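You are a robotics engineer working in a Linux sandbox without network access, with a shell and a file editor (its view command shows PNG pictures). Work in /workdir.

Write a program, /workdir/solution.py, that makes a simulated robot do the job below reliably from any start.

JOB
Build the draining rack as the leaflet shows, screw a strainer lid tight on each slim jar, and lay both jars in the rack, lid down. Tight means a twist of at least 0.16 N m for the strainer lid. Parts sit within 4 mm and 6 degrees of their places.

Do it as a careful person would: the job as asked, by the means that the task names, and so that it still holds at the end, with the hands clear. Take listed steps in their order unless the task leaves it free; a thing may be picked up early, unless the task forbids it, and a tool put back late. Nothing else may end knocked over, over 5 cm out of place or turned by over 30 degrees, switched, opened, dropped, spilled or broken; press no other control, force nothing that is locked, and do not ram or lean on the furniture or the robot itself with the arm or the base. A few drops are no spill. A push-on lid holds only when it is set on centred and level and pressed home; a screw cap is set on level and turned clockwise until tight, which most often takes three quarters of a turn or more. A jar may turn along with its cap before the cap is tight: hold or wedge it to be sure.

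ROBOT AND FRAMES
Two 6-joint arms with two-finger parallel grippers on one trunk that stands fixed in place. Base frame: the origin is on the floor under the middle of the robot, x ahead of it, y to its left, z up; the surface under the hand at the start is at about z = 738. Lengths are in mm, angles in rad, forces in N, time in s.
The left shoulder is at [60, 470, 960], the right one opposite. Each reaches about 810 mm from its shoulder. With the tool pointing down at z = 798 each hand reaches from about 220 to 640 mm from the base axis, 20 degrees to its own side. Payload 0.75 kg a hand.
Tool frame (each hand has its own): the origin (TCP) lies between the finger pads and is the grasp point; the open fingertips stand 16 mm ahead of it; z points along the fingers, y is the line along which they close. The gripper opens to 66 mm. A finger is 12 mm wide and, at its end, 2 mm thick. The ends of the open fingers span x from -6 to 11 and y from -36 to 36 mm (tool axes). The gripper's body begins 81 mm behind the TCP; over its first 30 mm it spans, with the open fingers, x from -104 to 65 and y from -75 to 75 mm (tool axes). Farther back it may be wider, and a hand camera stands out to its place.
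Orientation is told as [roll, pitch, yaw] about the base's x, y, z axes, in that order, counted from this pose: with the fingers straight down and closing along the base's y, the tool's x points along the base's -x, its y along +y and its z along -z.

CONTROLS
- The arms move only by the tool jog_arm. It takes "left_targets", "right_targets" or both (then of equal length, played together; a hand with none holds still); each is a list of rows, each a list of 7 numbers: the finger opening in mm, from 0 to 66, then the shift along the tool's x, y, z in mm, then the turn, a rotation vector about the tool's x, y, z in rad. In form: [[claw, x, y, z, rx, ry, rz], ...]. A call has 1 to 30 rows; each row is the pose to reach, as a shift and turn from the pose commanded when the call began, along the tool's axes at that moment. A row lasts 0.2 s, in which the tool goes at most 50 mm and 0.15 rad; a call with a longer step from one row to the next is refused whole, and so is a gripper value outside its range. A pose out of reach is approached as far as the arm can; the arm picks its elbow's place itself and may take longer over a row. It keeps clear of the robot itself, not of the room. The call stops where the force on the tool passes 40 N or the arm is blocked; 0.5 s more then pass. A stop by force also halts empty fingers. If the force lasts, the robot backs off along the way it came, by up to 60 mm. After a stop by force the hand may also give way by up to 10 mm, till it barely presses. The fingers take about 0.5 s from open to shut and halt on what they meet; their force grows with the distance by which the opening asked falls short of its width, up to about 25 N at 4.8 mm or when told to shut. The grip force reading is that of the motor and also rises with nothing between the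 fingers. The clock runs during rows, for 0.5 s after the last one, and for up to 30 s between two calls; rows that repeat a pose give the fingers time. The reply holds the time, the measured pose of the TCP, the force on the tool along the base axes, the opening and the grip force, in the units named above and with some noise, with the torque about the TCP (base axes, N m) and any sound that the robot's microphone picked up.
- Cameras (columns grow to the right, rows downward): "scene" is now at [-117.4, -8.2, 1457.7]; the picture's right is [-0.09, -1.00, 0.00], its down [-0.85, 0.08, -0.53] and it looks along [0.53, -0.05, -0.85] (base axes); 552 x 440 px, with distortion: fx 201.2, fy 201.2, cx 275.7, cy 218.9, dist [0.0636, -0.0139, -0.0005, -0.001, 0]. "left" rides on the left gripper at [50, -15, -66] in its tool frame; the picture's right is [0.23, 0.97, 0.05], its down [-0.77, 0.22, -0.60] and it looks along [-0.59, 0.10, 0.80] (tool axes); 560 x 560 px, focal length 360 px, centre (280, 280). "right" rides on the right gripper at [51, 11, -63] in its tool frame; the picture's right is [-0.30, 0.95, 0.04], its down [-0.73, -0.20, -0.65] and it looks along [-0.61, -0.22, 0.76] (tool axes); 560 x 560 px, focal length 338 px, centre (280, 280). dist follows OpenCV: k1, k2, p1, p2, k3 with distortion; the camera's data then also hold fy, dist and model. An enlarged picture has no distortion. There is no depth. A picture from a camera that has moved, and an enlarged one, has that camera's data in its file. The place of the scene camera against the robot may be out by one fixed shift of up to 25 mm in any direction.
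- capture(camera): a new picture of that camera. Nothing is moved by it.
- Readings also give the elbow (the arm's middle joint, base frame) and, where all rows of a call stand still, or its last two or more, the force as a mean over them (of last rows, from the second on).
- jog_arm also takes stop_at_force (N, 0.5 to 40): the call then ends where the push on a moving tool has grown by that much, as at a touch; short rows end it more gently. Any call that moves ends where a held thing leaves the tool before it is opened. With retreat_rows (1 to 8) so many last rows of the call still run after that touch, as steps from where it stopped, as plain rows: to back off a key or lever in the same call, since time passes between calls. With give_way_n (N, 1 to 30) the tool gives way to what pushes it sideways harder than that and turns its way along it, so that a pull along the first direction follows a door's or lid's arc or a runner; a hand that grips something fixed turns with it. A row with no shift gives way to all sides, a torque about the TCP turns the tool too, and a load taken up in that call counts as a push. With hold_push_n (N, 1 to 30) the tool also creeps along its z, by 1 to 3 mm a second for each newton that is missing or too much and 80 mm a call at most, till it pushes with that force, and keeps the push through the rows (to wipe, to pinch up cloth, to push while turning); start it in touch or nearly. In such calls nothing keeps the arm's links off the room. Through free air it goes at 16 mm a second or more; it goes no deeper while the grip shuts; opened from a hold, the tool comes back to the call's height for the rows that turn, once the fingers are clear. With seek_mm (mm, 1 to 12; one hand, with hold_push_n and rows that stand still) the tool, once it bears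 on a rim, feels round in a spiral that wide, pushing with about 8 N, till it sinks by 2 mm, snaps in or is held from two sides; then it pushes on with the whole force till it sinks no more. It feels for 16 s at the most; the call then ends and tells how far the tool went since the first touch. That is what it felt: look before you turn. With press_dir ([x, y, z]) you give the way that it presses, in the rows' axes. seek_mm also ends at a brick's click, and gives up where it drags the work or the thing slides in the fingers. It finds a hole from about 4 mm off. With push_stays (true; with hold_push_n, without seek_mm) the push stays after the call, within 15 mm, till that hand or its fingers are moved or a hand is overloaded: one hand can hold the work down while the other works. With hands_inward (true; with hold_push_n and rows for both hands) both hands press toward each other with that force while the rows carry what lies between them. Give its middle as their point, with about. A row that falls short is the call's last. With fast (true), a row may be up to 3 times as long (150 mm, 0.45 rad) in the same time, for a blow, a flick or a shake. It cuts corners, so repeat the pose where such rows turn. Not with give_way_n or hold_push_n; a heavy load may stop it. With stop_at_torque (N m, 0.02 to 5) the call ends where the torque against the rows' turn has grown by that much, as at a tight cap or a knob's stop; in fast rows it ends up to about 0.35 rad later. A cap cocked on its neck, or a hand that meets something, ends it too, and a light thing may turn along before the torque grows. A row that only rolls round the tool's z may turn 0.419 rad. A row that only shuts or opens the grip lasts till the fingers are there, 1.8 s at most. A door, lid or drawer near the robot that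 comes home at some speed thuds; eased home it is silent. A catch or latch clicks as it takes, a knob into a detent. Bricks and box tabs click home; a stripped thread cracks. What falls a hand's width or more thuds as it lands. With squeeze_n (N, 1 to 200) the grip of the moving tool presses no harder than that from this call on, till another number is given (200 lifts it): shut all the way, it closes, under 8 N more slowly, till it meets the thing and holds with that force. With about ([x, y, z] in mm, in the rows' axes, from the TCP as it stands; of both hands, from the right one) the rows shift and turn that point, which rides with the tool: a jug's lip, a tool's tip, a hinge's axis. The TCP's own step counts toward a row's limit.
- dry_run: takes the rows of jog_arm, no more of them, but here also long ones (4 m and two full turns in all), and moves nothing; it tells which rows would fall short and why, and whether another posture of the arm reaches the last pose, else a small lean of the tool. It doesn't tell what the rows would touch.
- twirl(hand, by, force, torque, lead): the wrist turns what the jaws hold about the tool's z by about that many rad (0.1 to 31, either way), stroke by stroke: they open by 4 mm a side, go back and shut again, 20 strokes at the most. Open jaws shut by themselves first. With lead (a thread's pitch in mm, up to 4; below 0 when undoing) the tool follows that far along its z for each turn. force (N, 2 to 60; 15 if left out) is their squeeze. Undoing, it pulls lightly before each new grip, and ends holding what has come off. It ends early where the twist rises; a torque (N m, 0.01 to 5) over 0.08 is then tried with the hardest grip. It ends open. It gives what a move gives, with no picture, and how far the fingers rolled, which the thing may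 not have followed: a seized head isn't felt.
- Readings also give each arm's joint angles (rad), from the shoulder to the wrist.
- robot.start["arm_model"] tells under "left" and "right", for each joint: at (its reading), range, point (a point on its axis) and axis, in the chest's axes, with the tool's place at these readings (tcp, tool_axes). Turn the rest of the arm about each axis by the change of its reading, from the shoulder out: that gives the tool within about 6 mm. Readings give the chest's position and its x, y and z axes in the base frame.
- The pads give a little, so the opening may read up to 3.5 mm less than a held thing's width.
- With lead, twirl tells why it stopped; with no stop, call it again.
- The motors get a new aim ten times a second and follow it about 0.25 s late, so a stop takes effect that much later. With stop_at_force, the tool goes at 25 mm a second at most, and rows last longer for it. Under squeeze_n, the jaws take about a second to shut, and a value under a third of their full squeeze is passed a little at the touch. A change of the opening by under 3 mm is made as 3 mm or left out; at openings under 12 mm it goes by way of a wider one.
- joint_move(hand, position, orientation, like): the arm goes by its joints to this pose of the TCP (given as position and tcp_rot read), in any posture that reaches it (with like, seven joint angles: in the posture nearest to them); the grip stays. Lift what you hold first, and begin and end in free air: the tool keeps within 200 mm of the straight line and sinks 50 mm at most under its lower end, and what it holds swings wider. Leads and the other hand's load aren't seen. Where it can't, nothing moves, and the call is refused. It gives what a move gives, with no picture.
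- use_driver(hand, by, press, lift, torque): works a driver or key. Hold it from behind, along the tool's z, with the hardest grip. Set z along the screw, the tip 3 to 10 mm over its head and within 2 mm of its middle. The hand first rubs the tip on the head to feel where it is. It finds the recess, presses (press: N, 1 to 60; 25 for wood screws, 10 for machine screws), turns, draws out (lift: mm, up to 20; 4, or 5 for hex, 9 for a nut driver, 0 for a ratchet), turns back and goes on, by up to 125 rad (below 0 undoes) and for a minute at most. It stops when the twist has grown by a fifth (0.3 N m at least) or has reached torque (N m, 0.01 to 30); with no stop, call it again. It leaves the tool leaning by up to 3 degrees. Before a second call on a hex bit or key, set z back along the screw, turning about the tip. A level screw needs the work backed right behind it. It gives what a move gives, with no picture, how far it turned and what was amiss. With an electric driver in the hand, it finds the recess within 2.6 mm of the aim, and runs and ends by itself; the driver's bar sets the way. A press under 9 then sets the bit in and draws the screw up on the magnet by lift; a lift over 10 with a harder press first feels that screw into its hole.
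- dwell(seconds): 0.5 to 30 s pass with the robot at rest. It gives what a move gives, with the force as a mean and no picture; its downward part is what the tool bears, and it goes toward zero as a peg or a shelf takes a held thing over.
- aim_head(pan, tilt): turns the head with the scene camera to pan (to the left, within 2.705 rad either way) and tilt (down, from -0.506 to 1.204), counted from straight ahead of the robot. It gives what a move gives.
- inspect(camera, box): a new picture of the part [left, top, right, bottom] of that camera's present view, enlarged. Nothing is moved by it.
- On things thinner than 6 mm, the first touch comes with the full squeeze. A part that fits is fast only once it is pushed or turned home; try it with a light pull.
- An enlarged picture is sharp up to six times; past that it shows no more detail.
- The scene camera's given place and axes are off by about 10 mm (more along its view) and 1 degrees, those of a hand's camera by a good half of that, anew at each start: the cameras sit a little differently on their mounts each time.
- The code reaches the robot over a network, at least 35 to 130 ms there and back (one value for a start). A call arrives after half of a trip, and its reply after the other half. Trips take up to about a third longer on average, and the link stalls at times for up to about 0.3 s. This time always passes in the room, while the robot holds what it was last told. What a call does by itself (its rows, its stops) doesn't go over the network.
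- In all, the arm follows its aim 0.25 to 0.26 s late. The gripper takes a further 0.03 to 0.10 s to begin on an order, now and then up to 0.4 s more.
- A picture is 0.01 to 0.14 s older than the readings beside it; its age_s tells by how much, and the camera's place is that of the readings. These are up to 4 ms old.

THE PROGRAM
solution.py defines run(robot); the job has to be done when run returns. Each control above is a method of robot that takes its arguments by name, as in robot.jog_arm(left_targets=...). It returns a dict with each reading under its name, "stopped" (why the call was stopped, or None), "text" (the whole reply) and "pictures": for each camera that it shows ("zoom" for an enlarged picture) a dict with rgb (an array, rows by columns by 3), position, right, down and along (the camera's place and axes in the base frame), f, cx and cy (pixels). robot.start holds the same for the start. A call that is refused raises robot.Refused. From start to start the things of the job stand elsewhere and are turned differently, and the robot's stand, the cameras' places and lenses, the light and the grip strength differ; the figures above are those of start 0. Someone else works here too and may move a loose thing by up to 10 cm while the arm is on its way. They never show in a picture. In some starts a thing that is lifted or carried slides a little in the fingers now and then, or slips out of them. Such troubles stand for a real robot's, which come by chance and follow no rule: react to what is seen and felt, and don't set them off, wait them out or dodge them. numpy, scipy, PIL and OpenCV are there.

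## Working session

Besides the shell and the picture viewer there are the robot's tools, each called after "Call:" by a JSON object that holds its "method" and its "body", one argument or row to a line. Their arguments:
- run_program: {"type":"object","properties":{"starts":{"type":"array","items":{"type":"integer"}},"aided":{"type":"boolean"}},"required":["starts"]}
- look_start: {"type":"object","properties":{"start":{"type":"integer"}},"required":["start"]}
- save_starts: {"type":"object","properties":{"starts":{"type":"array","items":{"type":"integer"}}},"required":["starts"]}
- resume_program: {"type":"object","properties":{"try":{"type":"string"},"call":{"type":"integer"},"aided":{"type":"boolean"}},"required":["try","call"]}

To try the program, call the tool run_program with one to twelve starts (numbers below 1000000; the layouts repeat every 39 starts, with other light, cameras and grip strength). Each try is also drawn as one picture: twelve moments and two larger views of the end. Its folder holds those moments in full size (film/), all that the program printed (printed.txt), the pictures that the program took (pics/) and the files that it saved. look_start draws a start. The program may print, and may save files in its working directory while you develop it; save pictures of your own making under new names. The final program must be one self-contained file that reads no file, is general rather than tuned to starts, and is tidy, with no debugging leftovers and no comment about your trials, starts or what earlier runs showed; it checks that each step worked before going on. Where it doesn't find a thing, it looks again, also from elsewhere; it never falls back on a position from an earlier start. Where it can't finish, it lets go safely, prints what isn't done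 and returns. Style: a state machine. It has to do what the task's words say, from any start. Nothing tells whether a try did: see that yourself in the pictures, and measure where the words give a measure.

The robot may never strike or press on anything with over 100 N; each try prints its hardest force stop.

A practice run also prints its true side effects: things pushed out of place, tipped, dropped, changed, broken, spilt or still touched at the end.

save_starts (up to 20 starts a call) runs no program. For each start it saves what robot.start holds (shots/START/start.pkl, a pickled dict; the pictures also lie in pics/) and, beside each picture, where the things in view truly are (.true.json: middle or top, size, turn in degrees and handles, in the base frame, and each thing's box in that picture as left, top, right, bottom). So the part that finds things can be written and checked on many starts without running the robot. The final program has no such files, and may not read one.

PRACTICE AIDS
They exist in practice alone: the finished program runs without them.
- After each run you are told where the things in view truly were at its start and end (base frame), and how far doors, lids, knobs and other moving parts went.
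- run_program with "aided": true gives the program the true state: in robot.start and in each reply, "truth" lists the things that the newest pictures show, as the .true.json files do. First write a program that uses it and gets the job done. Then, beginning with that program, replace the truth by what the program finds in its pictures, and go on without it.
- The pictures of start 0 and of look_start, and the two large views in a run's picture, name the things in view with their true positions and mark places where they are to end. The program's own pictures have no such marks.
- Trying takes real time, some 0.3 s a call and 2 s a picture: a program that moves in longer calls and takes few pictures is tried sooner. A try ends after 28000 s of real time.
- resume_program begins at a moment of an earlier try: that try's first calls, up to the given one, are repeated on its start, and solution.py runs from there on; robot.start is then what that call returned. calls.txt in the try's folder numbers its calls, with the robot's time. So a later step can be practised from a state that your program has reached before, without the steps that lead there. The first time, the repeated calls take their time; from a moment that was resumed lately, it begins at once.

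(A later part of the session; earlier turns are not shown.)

View /tmp/m.png

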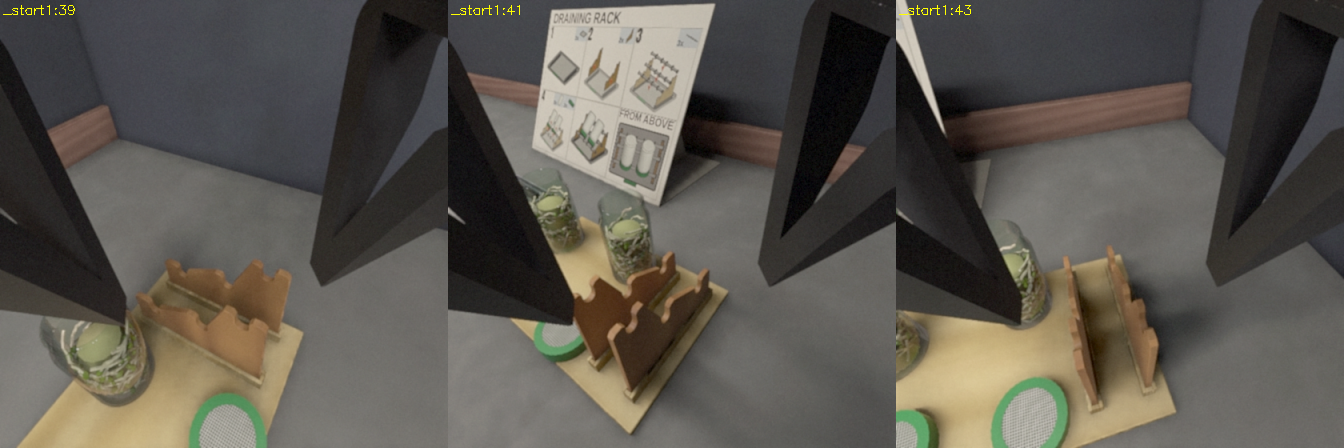

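```bash
cd /workdir && wc -l src/* dev/harness.py && cat src/10_geometry.py src/20_shapes.py
```

```text
    97 src/10_geometry.py
   144 src/20_shapes.py
   231 src/30_vision.py
   118 src/35_search.py
   217 src/40_estimate.py
   186 src/50_arm.py
   257 src/60_scene.py
   116 src/70_handling.py
   113 src/72_base.py
   108 src/74_sides.py
    80 src/76_rails.py
   230 src/78_jars.py
   102 src/90_job.py
   129 dev/harness.py
  2128 total
from collections import namedtuple
from itertools import product, repeat

import cv2
import numpy as np
from scipy.sparse import csr_matrix
from scipy.sparse.csgraph import dijkstra
from scipy.spatial import ConvexHull
from scipy.spatial.transform import Rotation

# ---------------------------------------------------------------- geometry

EX, EY, EZ = np.eye(3)
DOWN = np.diag([-1.0, 1.0, -1.0])
DEG = np.pi / 180


def rot_x(a):
    c, s = np.cos(a), np.sin(a)
    return np.array([[1.0, 0, 0], [0, c, -s], [0, s, c]])


def rot_y(a):
    c, s = np.cos(a), np.sin(a)
    return np.array([[c, 0, s], [0, 1.0, 0], [-s, 0, c]])


def rot_z(a):
    c, s = np.cos(a), np.sin(a)
    return np.array([[c, -s, 0], [s, c, 0], [0, 0, 1.0]])


def turn(vector):
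    return cv2.Rodrigues(np.array(vector, float))[0]


def turn_vector(R):
    return Rotation.from_matrix(R).as_rotvec()


def norm(v):
    return float(np.linalg.norm(v))


def unit(v):
    return np.asarray(v, float) / max(norm(v), 1e-9)


def wrap(angle):
    return (angle + np.pi) % (2 * np.pi) - np.pi


def heading(v):
    return float(np.arctan2(v[1], v[0]))


def angle_between(a, b):
    return float(np.arccos(np.clip(unit(a) @ unit(b), -1, 1)))


def pose(R=np.eye(3), p=(0, 0, 0)):
    T = np.eye(4)
    T[:3, :3], T[:3, 3] = R, p
    return T


def shift(x=0.0, y=0.0, z=0.0):
    return pose(p=(x, y, z))


def inverse(T):
    return pose(T[:3, :3].T, -T[:3, :3].T @ T[:3, 3])


def apply(T, points):
    return np.asarray(points, float) @ T[:3, :3].T + T[:3, 3]


def from_twist(t):
    return pose(turn(t[3:]), t[:3])


def to_twist(T):
    return np.r_[T[:3, 3], turn_vector(T[:3, :3])]


def blend(A, B, share):
    return A @ from_twist(to_twist(inverse(A) @ B) * share)


def frame(origin, z, y):
    """The pose with this z axis whose y axis is nearest to the given one."""
    z = unit(z)
    y = unit(y - z * (np.asarray(y) @ z))
    return pose(np.c_[np.cross(y, z), y, z], origin)


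# ---------------------------------------------------------------- shapes of the parts (mm)

COLOUR_AXES = {'green': (-0.6, 1.0, -0.4), 'mesh': (0.6, -1.0, 0.4), 'orange': (1.2, -0.4, -0.8),
               'wood': (0.7, 0.3, -1.0), 'steel': (-0.6, 0.0, 1.1), 'glass': (-2.6, 1.2, -0.4),
               'core': (-0.5, 2.2, -1.0)}

SLOT_X, SLOT_TOP, TRAY_FLOOR, RIM_TOP = 90.0, 19.3, 6.5, 17.0
NOTCHES = ((-41.9, 40.1), (11.3, 57.5), (46.7, 92.8))
BOARD_TOP = 8.0
JAR_RADIUS, JAR_HEIGHT, BAY_X = 27.9, 107.7, 39.0
LID_RADIUS, LID_HEIGHT = 28.9, 15.9
LID_LOOSE, LID_TIGHT = 101.5, 96.1  # heights of the lid's open end over the jar's bottom
ROD_RADIUS, RING_RADIUS = 5.0, 10.9


class Solid:
    """A convex piece. `look` names the feature map that shows its outline; `tone` is what it blends with."""

    def __init__(self, corners, look=None, tone=None):
        self.corners = np.asarray(corners, float)
        self.planes = np.unique(np.round(ConvexHull(self.corners).equations, 5), axis=0)
        self.centre = (self.corners.min(axis=0) + self.corners.max(axis=0)) / 2
        self.radius = np.linalg.norm(self.corners - self.centre, axis=1).max()
        self.look, self.tone = look, tone or look

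    def gaps(self, T, points):
        """About how far points lie outside the piece when it has the pose T."""
        return (apply(inverse(T), points) @ self.planes[:, :3].T + self.planes[:, 3]).max(axis=-1)


def moved(shape, T):
    return [Solid(apply(T, solid.corners), solid.look, solid.tone) for solid in shape]


def cloud(shape, spacing):
    """Points strewn over the surface of a shape."""
    points = []
    for solid in shape:
        for a, b, c in solid.corners[ConvexHull(solid.corners).simplices]:
            n = int(max(norm(a - b), norm(b - c), norm(c - a)) / spacing) + 1
            points += [a + ((b - a) * i + (c - a) * j) / n for i in range(n + 1) for j in range(n + 1 - i)]
    points = np.vstack([solid.corners for solid in shape] + [points])
    return points[np.unique(np.round(points / spacing), axis=0, return_index=True)[1]]


def box(xs, ys, zs, look=None, tone=None):
    return Solid([(x, y, z) for x in xs for y in ys for z in zs], look, tone)


def drum(levels, look=None, tone=None, axis=2, sides=32):
    """A body of revolution through (height, radius) levels."""
    a = np.arange(sides) * 2 * np.pi / sides
    rings = np.vstack([np.c_[r * np.cos(a), r * np.sin(a), np.full(sides, z)] for z, r in levels])
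    return Solid(np.roll(rings, axis - 2, axis=1), look, tone)


def base_shape():
    """Origin on the table midway between the slots, which run along y; the green tab is toward -y."""
    shape = []
    for x in (-SLOT_X, SLOT_X):
        for s in (-1, 1):
            for xs, ys in (((x + 3 * s, x + 5.8 * s), (-67.3, 67.3)), ((x - 5.8, x + 5.8), (64.5 * s, 67.3 * s))):
                shape += [box(xs, ys, (TRAY_FLOOR, SLOT_TOP), 'dark'), box(xs, ys, (SLOT_TOP, SLOT_TOP + 0.02), 'sheen')]
    for s in (-1, 1):
        shape += [box((107 * s, 110 * s), (-85, 85), (0, RIM_TOP)), box((-110, 110), (82 * s, 85 * s), (0, RIM_TOP))]
    return shape + [box((-30, 30), (-97, -84.9), (13.2, RIM_TOP), 'green'),
                    box((-110, 110), (-85, 85), (0, TRAY_FLOOR - 2))]


def side_shape():
    """Origin in the middle of the foot edge; y runs toward the high end."""
    (y1, z1), (y2, z2), (y3, z3) = NOTCHES
    r, ear, cut = 5.6, 10.0, 2.8
    tops = [[(-64, z1 + ear - cut), (cut - 64, z1 + ear), (y1 - r - cut, z1 + ear), (y1 - r, z1 + ear - cut)],
            [(y1 + r, z1 + 7.2), (y2 - 13.2, z2 + ear), (y2 - r - cut, z2 + ear), (y2 - r, z2 + ear - cut)],
            [(y2 + r, z2 + 6.9), (y3 - 13.3, z3 + ear), (y3 - r - cut, z3 + ear), (y3 - r, z3 + ear - cut)],
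            [(y3 + r, z3 + ear - cut), (y3 + r + cut, z3 + ear), (64 - cut, z3 + ear), (64, z3 + ear - cut)]]
    for y, z in NOTCHES:
        arc = [(y - r, z - 1.5), (y - 2.4, z - 5.2), (y + 2.4, z - 5.2), (y + r, z - 1.5)]
        tops += [arc[i:i + 2] for i in range(3)]
    return [Solid([(x, y, z) for x in (-2.5, 2.5) for y, z in top + [(top[0][0], 0), (top[-1][0], 0)]], 'orange')
            for top in tops]


def rail_shape():
    """Origin in the middle; x runs along the rod."""
    rings = [(x, RING_RADIUS) for x in (-61.5, -16.5, 16.5, 61.5)] + [(-98.5, 7.9), (98.5, 7.9)]
    return [drum([(-95.5, ROD_RADIUS), (95.5, ROD_RADIUS)], 'steel', axis=0, sides=20)] + [
        drum([(x - 3, r - 0.8), (x - 2.2, r), (x + 2.2, r), (x + 3, r - 0.8)], 'dark', axis=0, sides=20) for x, r in rings]


def jar_shape():
    """Body, sprouts, neck and the top of the sprouts' core; origin in the middle of the bottom."""
    return [drum([(0, 24.3), (4, JAR_RADIUS), (86.3, JAR_RADIUS), (94, 24.4)], 'glass'), drum([(4, 22), (69.5, 22)]),
            drum([(94, 24.4), (JAR_HEIGHT, 24.4)], 'glass'), drum([(70.3, 15.9), (70.4, 15.9)], 'core')]


def lid_shape():
    """Origin in the middle of the open end."""
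    return [drum([(0, 28.3), (0.6, LID_RADIUS), (LID_HEIGHT - 0.8, LID_RADIUS), (LID_HEIGHT, 28)], 'green'),
            drum([(LID_HEIGHT - 0.4, 21.1), (LID_HEIGHT - 0.3, 21.1)], 'mesh')]


def closed_jar_shape():
    return jar_shape()[:2] + moved(lid_shape(), shift(z=LID_TIGHT))


def jar_board_shape():
    holders = [box((x - 6, x + 6), (-68, 68), (BOARD_TOP, 22), tone='wood') for x in (70, 115)]
    return [box((-132.5, 132.5), (-85, 85), (0, BOARD_TOP), 'wood')] + holders


def rail_board_shape():
    bars = [box((x - 4, x + 4), (-70, 70), (BOARD_TOP, 22), tone='wood') for x in (-85, 85)]
    return [box((-117.5, 117.5), (-85, 85), (0, BOARD_TOP), 'wood')] + bars


def finger_shape(side):
    """One finger in tool axes, its tip's inner face at y = 0."""
    def wedge(levels, look):
        return Solid([(x, side * y, z) for z, xs, ys in levels for x in xs for y in ys], look, 'dark')
    return [wedge([(16, (-1.2, 8.7), (0, 1.6)), (-30, (-17.7, 17.8), (4.5, 22.2))], 'dark'),
            wedge([(-27, (-18.5, 18.5), (3, 23)), (-49, (-30, 30), (4, 29)), (-64, (-30, 30), (4, 29))], None),
            wedge([(-64, (-23, 23), (0, 29)), (-81, (-23, 23), (0, 29))], None)]


SHAPES = {'base': base_shape(), 'side': side_shape(), 'rail': rail_shape(), 'jar': jar_shape(), 'lid': lid_shape(),
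          'closed jar': closed_jar_shape(), 'jar board': jar_board_shape(), 'rail board': rail_board_shape()}
ROUND = ('jar', 'lid', 'closed jar')
WIDTHS = {'side': 5.0, 'rail': 2 * ROD_RADIUS, 'jar': 2 * JAR_RADIUS, 'lid': 2 * LID_RADIUS, 'closed jar': 2 * JAR_RADIUS}
WEIGHTS = {'side': 0.2, 'rail': 0.2, 'jar': 0.8, 'lid': 0.1, 'closed jar': 0.9}
FINGERS = {side: finger_shape(side) for side in (-1, 1)}
HAND = [box((-30, 34), (-76, 76), (-108, -80), tone='dark'), box((35, 69), (-30, 30), (-90, -58), tone='camera'),
        box((-42, 32), (-32, 32), (-225, -108), tone='dark'), box((-114, -42), (-25, 25), (-160, -95), tone='dark')]
FOREARM = [box((-30, 30), (-35, 35), (-20, 320), tone='dark'), box((-25, 25), (-55, 55), (-20, 70), tone='dark')]
UPPER_ARM = [box((-25, 25), (-30, 30), (0, 240), tone='dark'), box((-25, 85), (-55, 55), (240, 330), tone='dark')]
PLATFORM = [box((-400, 182), (-720, 720), (772, 836), tone='dark')]
LEAFLET_ZONE = [Solid([(x, y, z) for y in (-350, 260) for x, z in ((700, 800), (810, 1020), (950, 1020), (950, 800))])]
CLOUDS = {kind: cloud(shape, 9) for kind, shape in SHAPES.items()}
HULLS = {kind: Solid(np.vstack([solid.corners for solid in shape])) for kind, shape in SHAPES.items()}
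FINGER_CLOUDS = {side: cloud(shape, 7) for side, shape in FINGERS.items()}
HAND_CLOUD, FOREARM_CLOUD = cloud(HAND, 16), cloud(FOREARM, 30)
```

```bash
cd /workdir && cat src/30_vision.py src/35_search.py
```

```text
# ---------------------------------------------------------------- pictures and outlines

FULL_CONTRAST = 0.35
FEWEST_POINTS = 15
INDEPENDENT_POINTS = 40
EDGE_NOISE, SHAPE_NOISE = 0.5, 0.2


class View:
    """One undistorted picture with the feature maps in which outlines are sought."""

    def __init__(self, picture):
        self.rgb = picture['rgb'].astype(np.float32)
        self.f = float(picture['f'])
        self.centre = np.array([picture['cx'], picture['cy']], float) - 0.5
        self.size = np.array(self.rgb.shape[1::-1])
        u, _, vt = np.linalg.svd(np.c_[picture['right'], picture['down'], picture['along']])
        self.told = pose(u @ vt, picture['position'])
        self.maps = {}

    def pixels(self, points):
        return points[..., :2] / np.maximum(points[..., 2:], 1.0) * self.f + self.centre

    def rays(self, pixels):
        xy = (np.asarray(pixels, float) - self.centre) / self.f
        return np.concatenate([xy, np.ones(xy.shape[:-1] + (1,))], axis=-1)

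    def inside(self, pixels, margin=3):
        return ((pixels >= margin) & (pixels <= self.size - 1 - margin)).all(axis=-1)

    def feature(self, look, blur):
        """A map that is high on things of this look, whatever the light's colour and strength."""
        if (look, blur) not in self.maps:
            smooth = cv2.GaussianBlur(self.rgb, (0, 0), blur)
            if look == 'dark':
                value = -1.6 * np.log(smooth.mean(axis=2) + 45)
            elif look == 'sheen':
                value = 2.0 * np.log(smooth.mean(axis=2) + 25)
            else:
                value = np.log(smooth + 10) @ np.array(COLOUR_AXES[look], np.float32)
            self.maps[look, blur] = value.astype(np.float32)
        return self.maps[look, blur]

    def sample(self, look, blur, pixels):
        flat = pixels.reshape(-1, pixels.shape[-2], 2).astype(np.float32)
        values = cv2.remap(self.feature(look, blur), flat, None, cv2.INTER_LINEAR, borderMode=cv2.BORDER_REPLICATE)
        return values.reshape(pixels.shape[:-1])

    def contrast(self, looks, pixels, normals, blur):
        """How much each edge stands out inward of its normal; pixels is (edges, trials, 2)."""
        result = np.zeros(pixels.shape[:2], np.float32)
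        for look in set(looks):
            rows = looks == look
            step = normals[rows] * (0.6 + blur)
            result[rows] = self.sample(look, blur, pixels[rows] - step) - self.sample(look, blur, pixels[rows] + step)
        return result

    def nearest_edges(self, looks, pixels, normals, reach):
        """For each point the pixel of the best edge along its normal, and how far it can be trusted."""
        offsets = np.arange(-np.ceil(reach) - 1, np.ceil(reach) + 2)
        across, along = normals[:, None], normals[:, None, ::-1] * [1, -1]
        line = pixels[:, None] + offsets[:, None] * across
        contrast = sum(self.contrast(looks, line + k * along, across, 0.8) for k in (-1.3, 0, 1.3)) / 3
        inner = contrast[:, 1:-1]
        peaks = np.where((inner >= contrast[:, :-2]) & (inner > contrast[:, 2:]), np.maximum(inner, 0), 0)
        at = (peaks * np.exp(-0.5 * (offsets[1:-1] / reach) ** 2)).argmax(axis=1)
        rows = np.arange(len(at))
        before, top, after = contrast[rows, at], contrast[rows, at + 1], contrast[rows, at + 2]
        fine = np.clip(0.5 * (before - after) / np.minimum(before - 2 * top + after, -1e-6), -0.5, 0.5)
        trust = np.clip((peaks[rows, at] - 0.05) / 0.12, 0, 1) * self.inside(pixels)
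        return pixels + (offsets[at + 1] + fine)[:, None] * normals, trust


def first_hits(solid, T, rays):
    """Depths at which rays from the camera enter a solid that has the pose T in the camera's frame."""
    depth = np.full(len(rays), np.inf)
    centre = apply(T, solid.centre)
    near = np.flatnonzero(centre @ centre - (rays @ centre) ** 2 / (rays ** 2).sum(axis=1) < solid.radius ** 2)
    if len(near):
        normals = solid.planes[:, :3] @ T[:3, :3].T
        slope = rays[near] @ normals.T
        reach = (normals @ T[:3, 3] - solid.planes[:, 3]) / np.where(np.abs(slope) < 1e-9, 1e-9, slope)
        enter = np.where(slope <= -1e-9, reach, 0).max(axis=1)
        leave = np.where(slope > -1e-9, reach, np.inf).min(axis=1)
        depth[near] = np.where(enter < leave, enter, np.inf)
    return depth


class Outline:
    """Points on the visible silhouette of a shape that has the pose T in the camera's frame."""

    def __init__(self, view, shape, T, others=(), spacing=4.0):
        points, normals, looks = [np.zeros((0, 3))], [np.zeros((0, 2))], []
        for solid in shape:
            seen = apply(T, solid.corners)
            if solid.look is None or seen[:, 2].min() < 5:
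                continue
            flat = view.pixels(seen)
            ring = cv2.convexHull(flat.astype(np.float32), returnPoints=False).ravel()
            after = np.roll(ring, -1)
            steps = flat[after] - flat[ring]
            lengths = np.maximum(np.linalg.norm(steps, axis=1), 1e-6)
            ends = np.cumsum(lengths)
            along = np.arange(spacing / 2, ends[-1], spacing)
            edge = np.searchsorted(ends, along)
            share = 1 - (ends[edge] - along) / lengths[edge]
            z0, z1 = seen[ring[edge], 2], seen[after[edge], 2]
            share = (share * z0 / (share * z0 + (1 - share) * z1))[:, None]
            points.append(solid.corners[ring[edge]] * (1 - share) + solid.corners[after[edge]] * share)
            normals.append(steps[edge][:, ::-1] * [1, -1] / lengths[edge, None])
            looks += [solid.look] * len(edge)
        points, normals, looks = np.vstack(points), np.vstack(normals), np.array(looks, str)
        seen = apply(T, points)
        pixels = view.pixels(seen)
        keep = view.inside(pixels)
        points, normals, looks, seen, pixels = points[keep], normals[keep], looks[keep], seen[keep], pixels[keep]
        rays = view.rays(pixels + normals * np.maximum(1.5, 0.5 * view.f / seen[:, 2:]))
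        keep, backed = np.ones(len(points), bool), looks != 'sheen'
        middle = unit(rays.sum(axis=0))
        spread = np.arccos(np.min(rays @ middle / np.linalg.norm(rays, axis=1), initial=1.0))
        for solids, place in [(shape, T), *others]:
            centres = apply(place, [solid.centre for solid in solids])
            distances = np.linalg.norm(centres, axis=1)
            aside = distances * np.sin(np.clip(np.arccos(np.clip(centres @ middle / distances, -1, 1)) - spread, 0, np.pi / 2))
            for solid in [solid for solid, gap in zip(solids, aside) if gap < solid.radius]:
                left = np.flatnonzero(keep)
                depth = first_hits(solid, place, rays[left])
                hidden = (depth < seen[left, 2] - 1.5) & (solid.tone != 'glass' or solids is not shape)
                keep[left] = ~hidden & ~(np.isfinite(depth) & (looks[left] == solid.tone))
                backed[left] |= np.isfinite(depth) & (solid.tone == 'dark')
        keep &= backed
        self.points, self.normals, self.looks, self.pixels = points[keep], normals[keep], looks[keep], pixels[keep]

    def __len__(self):
        return len(self.points)


class Match:
    """The pose, near a guess with a known spread, in which a shape's outline lies best on a picture's edges."""

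    def __init__(self, view, shape, guess, spread, others=()):
        self.view, self.guess, self.T = view, guess, guess
        self.stiffness = np.linalg.inv(spread + np.diag([1e-4] * 3 + [1e-8] * 3))
        self.quality, self.information, self.pull = 0.0, np.zeros((6, 6)), np.zeros(6)
        reach = np.inf
        for last in (False, False, True):
            if reach < 6 and not last:
                continue
            self.outline = Outline(view, shape, self.T, others)
            if len(self.outline) < FEWEST_POINTS:
                self.quality = 0.0
                return
            if last:
                self.T = self.settle(self.T, (4, 3, 2.5, 2), slice(None))[1]
                return
            few = slice(None, None, max(1, len(self.outline) // 130))
            starts, reach = self.search(np.linalg.inv(self.stiffness + self.information / 150), few)
            reaches = [r for r in (20, 14, 10, 7, 5) if r <= reach] + [4]
            _, best = max((self.settle(T, reaches + [3], few) for T in starts), key=lambda found: found[0])
            self.T = self.settle(best, [3], few)[1]

    @property
    def hidden(self):
        return len(self.outline) < 2 * FEWEST_POINTS

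    def search(self, spread, few):
        """The best few poses on a grid over the ways in which the spread moves the outline most."""
        view, outline = self.view, self.outline
        points, normals, pixels = outline.points[few], outline.normals[few], outline.pixels[few]
        values, vectors = np.linalg.eigh(spread)
        root = vectors * np.sqrt(np.maximum(values, 0))
        slopes = np.vstack([edge_errors(view, self.T, points, np.tile(axis, (len(points), 1)), pixels)[1]
                            for axis in np.eye(2)])
        _, sizes, ways = np.linalg.svd(slopes @ root / np.sqrt(len(points)), full_matrices=False)
        if sizes[0] < 1.2:
            return [self.T], 0
        for step in (2.5, 4, 6, 9, 13, 19, 28):
            counts = np.round(3 * sizes / step - 0.2).astype(int)
            if np.prod(2.0 * counts + 1) < 16000:
                break
        grid = np.stack(np.meshgrid(*[np.arange(-n, n + 1) for n in counts]), axis=-1).reshape(-1, 6) * step
        sigmas = grid / np.maximum(sizes, 1e-6)
        near = np.linalg.norm(sigmas, axis=1) < 3.6
        grid, sigmas = grid[near], sigmas[near]
        twists = sigmas @ ways @ root.T
        turns = self.T[:3, :3] @ Rotation.from_rotvec(twists[:, 3:]).as_matrix()
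        seen = (turns @ points.T).transpose(2, 0, 1) + apply(self.T, twists[:, :3])
        contrast = view.contrast(outline.looks[few], view.pixels(seen), normals[:, None], min(0.4 * step, 6))
        score = np.clip(contrast, -0.05, FULL_CONTRAST).mean(axis=0) * (1 - 0.012 * (sigmas ** 2).sum(axis=1))
        starts = [self.T]
        while len(starts) < 8 and score.max() > 0:
            best = score.argmax()
            starts.append(self.T @ from_twist(twists[best]))
            score[np.linalg.norm(grid - grid[best], axis=1) < 1.9 * step] = 0
        return starts, 2 * step

    def settle(self, T, reaches, few):
        """Draws the outline onto the nearest edges within ever shorter reaches; gives a score and the pose."""
        view, outline = self.view, self.outline
        points, normals, looks = outline.points[few], outline.normals[few], outline.looks[few]
        noise = np.hypot(EDGE_NOISE, SHAPE_NOISE * view.f / apply(T, points)[:, 2].mean())
        worth = min(1.0, INDEPENDENT_POINTS / len(points)) / noise ** 2
        groups = looks == np.unique(looks)[:, None]  # all edges of one look may seem a little swollen or shrunk
        for reach in reaches:
            pixels = view.pixels(apply(T, points))
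            targets, trust = view.nearest_edges(looks, pixels, normals, reach)
            for _ in range(2):
                errors, slopes = edge_errors(view, T, points, normals, targets)
                weights = worth * trust / (1 + (errors / (0.7 * reach)) ** 2) ** 2
                swelling = (groups * weights) @ slopes / (groups @ weights + 1 / (0.8 * noise) ** 2)[:, None]
                weighted = (slopes - groups.T @ swelling).T * weights
                away = to_twist(inverse(self.guess) @ T)
                self.information = weighted @ slopes
                self.pull = self.information @ away - weighted @ errors
                away = np.linalg.solve(self.information + self.stiffness, self.pull)
                T = self.guess @ from_twist(away)
        self.support = trust * np.exp(-0.5 * (errors / (1.9 * noise)) ** 2)
        self.quality = float(self.support.mean())
        self.surprise = float(np.sqrt(away @ self.stiffness @ away))
        return self.quality - 0.004 * self.surprise ** 2, T


def edge_errors(view, T, points, normals, targets):
    """Pixel distances of points from their edges, and their slopes by a twist of T in its own frame."""
    seen = apply(T, points)
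    errors = ((view.pixels(seen) - targets) * normals).sum(axis=1)
    z = seen[:, 2:]
    pull = view.f / z * np.c_[normals, -(normals * seen[:, :2] / z).sum(axis=1)] @ T[:3, :3]
    return errors, np.c_[pull, np.cross(points, pull)]


# ---------------------------------------------------------------- finding things anywhere on the table

def turned(T, step, span=360):
    return [pose(rot_z(angle * DEG)) @ T for angle in range(0, span, step)]


SPOTS = np.array([(x, y, 0) for x in range(230, 745, 5) for y in range(-590, 500, 5)], np.float32)
POSTURES = {'base': turned(np.eye(4), 5), 'side': turned(shift(z=BOARD_TOP), 8), 'rail': turned(shift(z=25), 4, 180),
            'jar': [shift(z=BOARD_TOP)], 'lid': [shift(z=BOARD_TOP)], 'closed jar': [np.eye(4)],
            'jar board': turned(np.eye(4), 5), 'rail board': turned(np.eye(4), 5, 180)}
NUDGES = np.stack(np.meshgrid(*[(-1, 0, 1)] * 4), axis=-1).reshape(-1, 4)
CLEAR_CONTRAST = 0.2


def edge_strength(view, outline, rows, seen, blur_mm):
    """From 0 to 1, how clear an edge lies at each of the points `seen`, which are (outline rows, trials, 3)."""
    blur = max(round(2 * blur_mm * view.f / float(seen[0, :, 2].mean())) / 2, 0.8)
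    contrast = view.contrast(outline.looks[rows], view.pixels(seen), outline.normals[rows, None], blur)
    return np.tanh(np.maximum(contrast / CLEAR_CONTRAST, -0.3))


def telling(outline):
    """A weight for each point, high for the rarer looks; the sheen, which needs the right light, has none."""
    _, look, counts = np.unique(outline.looks, return_inverse=True, return_counts=True)
    weights = (outline.looks != 'sheen') / (counts[look] + 5.0) ** 0.7
    return weights * np.count_nonzero(weights) / max(weights.sum(), 1e-9)


def proposals(view, kind, spots, postures, count):
    """Poses, anywhere in a view, at which much of a shape's outline meets edges."""
    back, found = inverse(view.place), []
    spots = spots[view.inside(view.pixels(apply(back, spots)), 10) & (apply(back, spots)[:, 2] < 2 * view.place[2, 3])]
    if not len(spots):
        return []
    moves = (spots @ back[:3, :3].T).astype(np.float32)
    for T in postures:
        outline = Outline(view, SHAPES[kind], back @ shift(*spots.mean(axis=0)) @ T)
        if len(outline) < FEWEST_POINTS:
            continue
        left, sums = np.arange(len(spots)), np.cumsum(telling(outline))
        for points, kept in ((14, 500), (90, 40)):
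            rows = np.searchsorted(sums, (np.arange(points) + 0.5) / points * sums[-1])
            seen = apply(back @ T, outline.points[rows]).astype(np.float32)[:, None] + moves[left]
            score = edge_strength(view, outline, rows, seen, 2.2).mean(axis=0)
            order = np.argsort(-score)[:kept]
            left, score = left[order], score[order]
        found += [(value, shift(*spot) @ T) for value, spot in zip(score, spots[left])]
    chosen = []
    for _, T in sorted(found, key=lambda pair: -pair[0]):
        if all(norm(T[:3, 3] - other[:3, 3]) > 11 or norm(T[:3, :3] - other[:3, :3]) > 0.4 for other in chosen):
            chosen.append(T)
        if len(chosen) == count:
            break
    return chosen


class Sighting:
    """A proposed pose, nudged to where it agrees best with several views."""

    def __init__(self, views, kind, T):
        self.kind, self.shape, self.views = kind, SHAPES[kind], views
        outlines = [(view, Outline(view, self.shape, inverse(view.place) @ T, spacing=6.0)) for view in views]
        outlines = [(view, outline) for view, outline in outlines if len(outline)]
        scale = np.array([1, 1, any(view.arm for view in views) and kind != 'side', (kind not in ROUND) / HULLS[kind].radius])
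        for step in (3.0, 3.0, 2.0, 2.0, 1.0, 1.0, 0.5):
            trials = np.array([pose(rot_z(a) @ T[:3, :3], T[:3, 3] + (x, y, z))
                               for x, y, z, a in np.unique(NUDGES * scale * step, axis=0)])
            score = np.zeros(len(trials))
            for view, outline in outlines:
                seen = (inverse(view.place) @ trials)[:, :3] @ np.c_[outline.points, np.ones(len(outline))].T
                score += telling(outline) @ edge_strength(view, outline, slice(None), seen.transpose(2, 0, 1), 0.8 * step)
            T = trials[score.argmax()]
        self.T = T

    def weigh(self, others):
        """Sets how much of the outline that the other solids leave visible is confirmed, in all and as a share."""
        confirmed, length = 0.0, 0.0
        for view in self.views:
            back = inverse(view.place)
            outline = Outline(view, self.shape, back @ self.T, view.robot + [(shape, back @ T) for shape, T in others])
            if len(outline):
                mm = apply(back @ self.T, outline.points)[:, 2].mean() / view.f
                targets, trust = view.nearest_edges(outline.looks, outline.pixels, outline.normals, max(2.0, 2.0 / mm))
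                misses = np.linalg.norm(targets - outline.pixels, axis=1) / max(1.2, 1.3 / mm)
                lengths = 4 * mm * telling(outline)
                confirmed += lengths @ (trust * np.exp(-0.5 * misses ** 2))
                length += lengths.sum()
        self.evidence, self.share = confirmed - 0.45 * length, confirmed / (length + 15)
        return self.evidence


def overlap(kind, T, other_kind, other_T):
    """Whether two things would have to share space."""
    def inside(points, shape, place):
        return np.mean(np.min([solid.gaps(place, points) for solid in shape], axis=0) < 1.0)
    return max(inside(apply(T, CLOUDS[kind]), SHAPES[other_kind], other_T),
               inside(apply(other_T, CLOUDS[other_kind]), SHAPES[kind], T)) > 0.1


def sightings(views, kind, count, known, spots):
    """The best-confirmed poses for up to `count` things of a kind; `known` lists other things as (kind, pose)."""
    pool = [Sighting(views, kind, T) for view in views for T in proposals(view, kind, spots, POSTURES[kind], 3 + 2 * count)]
    solids = [(SHAPES[other], T) for other, T in known]
    for sighting in pool:
        sighting.weigh(solids)
    pool = [sighting for sighting in pool if sighting.share > 0.3 and not any(
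        overlap(kind, sighting.T, other, T) for other, T in known if other == kind)]
    chosen = []
    for _ in range(count if count == 1 else 2 * count):
        chosen = chosen[len(chosen) >= count:]
        free = [one for one in pool if not any(overlap(kind, one.T, kind, other.T) for other in chosen)]
        screens = solids + [(other.shape, other.T) for other in chosen]
        best = max(free, key=lambda one: one.weigh(screens), default=None)
        if best and best.share > 0.5:
            chosen.append(best)
    return chosen
```

```bash
cd /workdir && cat src/40_estimate.py src/50_arm.py
```

```text
# ---------------------------------------------------------------- arm kinematics

SIDE_SIGN = {'left': -1, 'right': 1}
SHOULDERS = {'left': np.array([60.0, 470, 960]), 'right': np.array([60.0, -470, 960])}
ELBOW, FOREARM_LENGTH, HAND_LENGTH = np.array([59.5, 0, 300.0]), 300.0, 199.8
WRIST_REACH = 598.0
JOINT_LOW = np.array([-3.054, -1.815, 0.035, -3.054, -1.832, -3.054])
JOINT_HIGH = np.array([3.054, 1.221, 3.106, 3.054, 2.199, 3.054])


def chain(hand, q):
    """The tool's pose, the forearm's pose, and a point on and the direction of each joint's axis."""
    s, shoulder = SIDE_SIGN[hand], SHOULDERS[hand]
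    upper = rot_z(s * q[0]) @ rot_y(q[1])
    elbow, fore = shoulder + upper @ ELBOW, upper @ rot_y(q[2])
    wrist, bent = elbow + FOREARM_LENGTH * fore[:, 2], fore @ rot_z(s * q[3]) @ rot_y(q[4])
    tool = pose(bent @ rot_z(s * q[5]), wrist + HAND_LENGTH * bent[:, 2])
    axes = np.array([s * EZ, upper[:, 1], upper[:, 1], s * fore[:, 2], bent[:, 1], s * bent[:, 2]])
    return tool, pose(fore, elbow), np.array([shoulder, shoulder, elbow, wrist, wrist, wrist]), axes


def forward(hand, q):
    return chain(hand, q)[0]


def backward(hand, T):
    """Joint angles for a tool pose, elbow up and wrist bent forward; the arm is stretched if it falls short."""
    s, upper = SIDE_SIGN[hand], norm(ELBOW)
    wrist = T[:3, 3] - HAND_LENGTH * T[:3, 2] - SHOULDERS[hand]
    crook = np.arctan2(ELBOW[0], ELBOW[2])
    bend = np.arccos(np.clip((wrist @ wrist - upper ** 2 - FOREARM_LENGTH ** 2) / (2 * upper * FOREARM_LENGTH), -1, 1))
    lean = (np.arctan2(norm(wrist[:2]), wrist[2]) - crook
            - np.arctan2(FOREARM_LENGTH * np.sin(bend), upper + FOREARM_LENGTH * np.cos(bend)))
    M = (rot_z(heading(wrist)) @ rot_y(lean + bend + crook)).T @ T[:3, :3]
    return np.array([s * heading(wrist), lean, bend + crook, s * heading(M[:, 2]),
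                     np.arccos(np.clip(M[2, 2], -1, 1)), s * np.arctan2(M[2, 1], -M[2, 0])])


def within_reach(hand, T):
    """The pose, drawn level toward the shoulder as far as the arm needs it."""
    wrist = T[:3, 3] - HAND_LENGTH * T[:3, 2] - SHOULDERS[hand]
    excess = norm(wrist[:2]) - np.sqrt(WRIST_REACH ** 2 - wrist[2] ** 2)
    return shift(*-max(excess, 0) * unit(wrist[:2])) @ T


def joint_room(q):
    """The least angle left to a joint's limit, to a stretched elbow or to a straight wrist."""
    return min((q - JOINT_LOW).min(), (JOINT_HIGH - q).min(), q[2] - 0.42, q[4] - 0.25)


def holding_torques(hand, q):
    """Rough torques (N m) with which the motors carry the arm."""
    tool, fore, points, axes = chain(hand, q)
    masses = [(0.8, (points[1] + 2 * points[2]) / 3, 2), (0.75, apply(fore, (0, 0, 180)), 3),
              (0.7, apply(tool, (-8, 0, -125)), 6)]
    levers = np.zeros((6, 3))
    for mass, centre, carriers in masses:
        levers[:carriers] += mass * (centre - points[:carriers])
    return 9.81e-3 * (axes[:, 0] * levers[:, 1] - axes[:, 1] * levers[:, 0])


# ---------------------------------------------------------------- joint estimate of all poses

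def adjoint(T):
    R = T[:3, :3]
    return np.block([[R, np.cross(T[:3, 3], R.T).T], [np.zeros((3, 3)), R]])


def doubt(mm, degrees):
    """Standard deviations of a pose along and about its own axes."""
    return np.r_[np.broadcast_to(mm, 3), np.broadcast_to(degrees, 3) * DEG]


class Belief:
    """One Kalman filter over the arms' errors, the cameras' mounts and the places of the things."""
    SIZE = 160

    def __init__(self):
        self.spread = np.zeros((self.SIZE, self.SIZE))
        self.nodes, self.used = [], 0

    def enrol(self, node, count):
        self.nodes.append(node)
        self.used += count
        return np.arange(self.used - count, self.used)

    def forget(self, slots, deviations):
        self.spread[slots] = 0
        self.spread[:, slots] = 0
        self.spread[slots, slots] = np.square(deviations)

    @staticmethod
    def slopes(node, origin):
        return adjoint(inverse(node.place)) @ (node.slopes() - origin.slopes())

    def relative(self, node, origin):
        """The pose of a node in the frame of another, and its spread as a twist in its own frame."""
        slopes = self.slopes(node, origin)
        return inverse(origin.place) @ node.place, slopes @ self.spread @ slopes.T

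    def absorb(self, node, origin, guess, information, pull):
        """Takes in a measurement of a relative pose, given as information and pull on a twist of the guess."""
        total = np.zeros(self.SIZE)
        for _ in range(3):
            slopes = self.slopes(node, origin)
            bent = to_twist(inverse(guess) @ inverse(origin.place) @ node.place) - slopes @ total
            gain = self.spread @ slopes.T @ np.linalg.inv(np.eye(6) + information @ slopes @ self.spread @ slopes.T)
            step = gain @ (pull - information @ bent) - total
            total += step
            for each in self.nodes:
                each.nudge(step[each.slots])
        self.spread -= gain @ information @ slopes @ self.spread
        self.spread = (self.spread + self.spread.T) / 2


class Node:
    """A frame with an uncertain pose in the frame of its parent."""

    def __init__(self, belief, parent, T, deviations):
        self.belief, self.slots = belief, belief.enrol(self, 6)
        self.put(parent, T, deviations)

    def put(self, parent, T, deviations):
        self.parent, self.T = parent, T
        self.belief.forget(self.slots, deviations)

    def loosen(self, deviations):
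        self.belief.spread[self.slots, self.slots] += np.square(deviations)

    def hand_over(self, parent):
        """From now on the frame rides with another parent; what is known of its place is kept."""
        change = np.eye(Belief.SIZE)
        change[self.slots] = self.belief.slopes(self, parent)
        self.belief.spread = change @ self.belief.spread @ change.T
        self.parent, self.T = parent, inverse(parent.place) @ self.place

    @property
    def place(self):
        return self.parent.place @ self.T if self.parent else self.T

    @property
    def at(self):
        return self.place[:3, 3]

    def slopes(self):
        slopes = self.parent.slopes() if self.parent else np.zeros((6, Belief.SIZE))
        slopes[:, self.slots] += adjoint(self.place)
        return slopes

    def nudge(self, step):
        self.T = self.T @ from_twist(step)


class Thing(Node):
    def __init__(self, belief, kind):
        super().__init__(belief, None, np.eye(4), np.zeros(6))
        self.kind = kind

    @property
    def shape(self):
        return SHAPES[self.kind]

    @property
    def corners(self):
        return apply(self.place, HULLS[self.kind].corners)


class Tool:
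    """The true tool frame: the motors' angles plus fixed offsets, sag and a play that changes as they move."""
    OFFSETS = np.array([1.0, 1.4, 1.8, 2.6, 2.2, 2.8]) * DEG
    SAG = np.array([0, 0.05, 0.2, 0.3, 0.5, 0]) * DEG
    PLAY = np.array([0.1, 0.08, 0.1, 0.25, 0.25, 0.3]) * DEG

    def __init__(self, belief, hand, q):
        self.belief, self.hand, self.slots = belief, hand, belief.enrol(self, 18)
        self.errors, self.q, self.torques = np.zeros((3, 6)), q, holding_torques(hand, q)
        belief.forget(self.slots, np.r_[self.OFFSETS, self.SAG, self.PLAY])

    def moved_to(self, q):
        self.stir(np.abs(q - self.q).max() / 0.3)
        self.q, self.torques = q, holding_torques(self.hand, q)

    def stir(self, amount):
        kept, play, spread = np.exp(-amount), self.slots[12:], self.belief.spread
        self.errors[2] *= kept
        spread[play] *= kept
        spread[:, play] *= kept
        spread[play, play] += (1 - kept ** 2) * self.PLAY ** 2

    def error(self, torques):
        return self.errors[0] + self.errors[1] * torques + self.errors[2]

    def motor_angles(self, T):
        q = backward(self.hand, T)
        return q - self.error(holding_torques(self.hand, q))

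    def place_at(self, q):
        return forward(self.hand, q + self.error(holding_torques(self.hand, q)))

    def links(self):
        return chain(self.hand, self.q + self.error(self.torques))

    @property
    def place(self):
        return self.links()[0]

    def slopes(self):
        _, _, points, axes = self.links()
        twists = np.c_[np.cross(points, axes), axes].T
        slopes = np.zeros((6, Belief.SIZE))
        slopes[:, self.slots] = np.hstack([twists, twists * self.torques, twists])
        return slopes

    def nudge(self, step):
        self.errors += step.reshape(3, 6)


# ---------------------------------------------------------------- moving an arm

FULL_OPEN = 66.0


class Trouble(Exception):
    """A step did not work out; the state machine looks again and decides how to go on."""


def read_pose(reply, hand):
    return pose(Rotation.from_euler('xyz', reply[hand + '_tcp_rot']).as_matrix() @ DOWN, reply[hand + '_position'])


def eased(count):
    """Shares of a way for rows that start and end gently, at most 1 / count apart."""
    count = max(int(np.ceil(count)), 1)
    speeds = np.ones(count) if count < 3 else np.r_[0.3, 0.7, np.ones(count - 2), 0.65, 0.3, 0.1]
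    return np.cumsum(speeds) / speeds.sum()


class Arm:
    """Moves the true tool frame, leading the soft joints by what gravity and friction take."""
    SOFTNESS = np.array([1.5, 2.85, 2.9, 12.0, 12.0, 60.0]) * 1e-3
    FRICTION = np.array([2.5, 2.0, 2.0, 3.0, 4.0, 4.5]) * 1e-3
    LOAD_FRICTION = np.array([0, 1.9, 1.9, 0, 4.0, 0]) * 1e-3

    def __init__(self, robot, belief, hand):
        self.robot, self.hand, self.reply = robot, hand, robot.start
        self.command = read_pose(robot.start, hand)
        self.command_known = False
        self.tool = Tool(belief, hand, backward(hand, self.command))
        self.lens = robot.start['pictures'][hand]
        self.mount = inverse(self.command) @ View(self.lens).told
        self.camera = Node(belief, self.tool, self.mount, doubt((4, 4, 8), 0.5))
        self.claw = FULL_OPEN
        self.load = None
        self.sticking = np.ones((2, 6))

    @property
    def width(self):
        return self.reply[self.hand + '_gripper_width']

    @property
    def place(self):
        return self.tool.place

    def grips(self, width):
        return -4.5 < self.width - width < 2.5 and self.width > 1

    def note(self, reply):
        self.reply = reply
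        self.tool.moved_to(backward(self.hand, read_pose(reply, self.hand)))

    def lead(self, q, directions):
        """How far the command must lie ahead of these angles for the joints to move in these directions."""
        torques = holding_torques(self.hand, q)
        friction = (self.FRICTION + self.LOAD_FRICTION * np.abs(torques)) * np.where(directions > 0, *self.sticking)
        return self.SOFTNESS * torques + directions * friction

    def lose_command(self):
        self.command = forward(self.hand, self.tool.q + self.lead(self.tool.q, np.zeros(6)))
        self.command_known = False

    def anchor(self):
        """In free air: makes the commanded pose known again by giving it outright."""
        if self.command_known:
            return
        q = self.tool.q + self.lead(self.tool.q, np.zeros(6))
        T = forward(self.hand, q)
        angles = Rotation.from_matrix(T[:3, :3] @ DOWN).as_euler('xyz')
        try:
            self.note(self.robot.joint_move(hand=self.hand, position=T[:3, 3].tolist(), orientation=angles.tolist(),
                                            like=np.insert(q, 2, 0).tolist()))
        except self.robot.Refused:
            return
        self.command, self.command_known = T, True

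    def send(self, commands, **options):
        """Plays commanded poses as rows; gives the reason if the robot stopped early."""
        steps, last = [], self.command
        for T in commands:
            way = to_twist(inverse(last) @ T)
            count = int(max(norm(way[:3]) / 48, norm(way[3:]) / 0.145)) + 1
            steps += [blend(last, T, (k + 1) / count) for k in range(count)]
            last = T
        for first in range(0, len(steps), 30):
            part = steps[first:first + 30]
            rows = [[float(self.claw), *to_twist(inverse(self.command) @ T).tolist()] for T in part]
            self.note(self.robot.jog_arm(**{self.hand + '_targets': rows}, **options))
            self.command = part[-1]
            if self.reply['stopped']:
                self.lose_command()
                return self.reply['stopped']
        return None

    def follow(self, path, free=True, push=np.zeros(3)):
        """Takes the motors along a list of angles, pressing with the force `push` (N) on what is in the way."""
        q = self.tool.q
        rest = self.lead(q, np.zeros(6))
        ahead = backward(self.hand, self.command) - q - rest
        directions = np.clip(ahead / np.abs(self.lead(q, np.where(ahead > 0, 1, -1)) - rest), -1, 1)
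        commands, turned_at = [], q
        push = push + (WEIGHTS[self.load.kind] if self.load else 0) * EZ
        for goal in path:
            moving = np.abs(goal - turned_at) > 6e-4
            directions = np.where(moving, np.sign(goal - turned_at), directions)
            turned_at = np.where(moving, goal, turned_at)
            tool, _, points, axes = chain(self.hand, goal)
            press = self.SOFTNESS * (np.cross(axes, tool[:3, 3] - points) @ push) * 1e-3
            commands.append(forward(self.hand, goal + self.lead(goal, directions) + press))
        stopped = self.send(commands + commands[-1:] * 2)
        if stopped:
            raise Trouble(stopped)
        if free and self.command_known:
            self.learn_friction(path[-1], directions, np.abs(self.tool.q - q) > 3e-3)

    def learn_friction(self, goal, directions, moved):
        assumed = np.abs(self.lead(goal, directions) - self.lead(goal, np.zeros(6)))
        for j in np.flatnonzero(moved & (np.abs(directions) == 1)):
            short = (goal[j] - self.tool.q[j]) * directions[j] / assumed[j]
            side = int(directions[j] < 0)
            self.sticking[side, j] = np.clip(self.sticking[side, j] * (1 + 0.3 * np.clip(short, -0.5, 0.5)), 0.3, 2.5)

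    def room(self, T):
        return joint_room(self.tool.motor_angles(T))

    def line_path(self, start, goal, step):
        """Angles for rows that go straight from one pose to another, by about `step` mm a row."""
        way = to_twist(inverse(start) @ goal)
        count = max(norm(way[:3]), 250 * norm(way[3:])) / step
        return [self.tool.motor_angles(blend(start, goal, share)) for share in eased(count)]

    def line(self, T, step=20.0, **options):
        self.follow(self.line_path(self.place, T, step), **options)

    def reach(self, T, step=20.0, within=1.0, tries=3):
        """Moves straight to a pose and corrects until the readings agree with it."""
        self.line(T, step)
        for _ in range(tries):
            if self.miss(T) <= within:
                break
            self.line(T, 4.0)

    def take_over(self, thing):
        thing.hand_over(self.tool)
        self.load = thing

    def bringing(self, T):
        """The tool's pose that gives the load this pose."""
        return T @ inverse(self.load.T)

    def miss(self, T):
        way = to_twist(inverse(self.place) @ T)
        return max(norm(way[:3]), 100 * norm(way[3:]))

    def swing_path(self, start, goal, step=35.0):
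        """Angles for rows that go from one posture to another by the joints."""
        poses = [forward(self.hand, start + (goal - start) * share) for share in np.linspace(0, 1, 7)]
        ways = [to_twist(inverse(A) @ B) for A, B in zip(poses, poses[1:])]
        count = 6 * max(max(norm(way[:3]), 270 * norm(way[3:])) for way in ways) / step
        return [start + (goal - start) * share for share in eased(max(count, np.abs(goal - start).max() / 0.15))]

    def grip(self, opening, **options):
        self.claw = opening
        stopped = self.send([self.command] * 3, **options)
        if stopped:
            raise Trouble(stopped)

    def points(self, T, width=None, loaded=True):
        """Points on the forearm, the hand and its load when the tool has this pose."""
        width = self.width if width is None else width
        points = [apply(T, HAND_CLOUD), apply(chain(self.hand, backward(self.hand, T))[1], FOREARM_CLOUD)]
        points += [apply(T @ shift(y=side * width / 2), FINGER_CLOUDS[side]) for side in (-1, 1)]
        if self.load and loaded:
            points.append(apply(T @ self.load.T, CLOUDS[self.load.kind]))
        return np.vstack(points)

    def fingers(self):
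        return [(FINGERS[side], self.place @ shift(y=side * self.width / 2)) for side in (-1, 1)]

    def limbs(self):
        """The shapes of the whole arm with their places."""
        tool, fore = self.tool.links()[:2]
        return self.fingers() + [(HAND, tool), (FOREARM, fore), (UPPER_ARM, fore @ pose(rot_y(-self.tool.q[2])) @ shift(*-ELBOW))]
```

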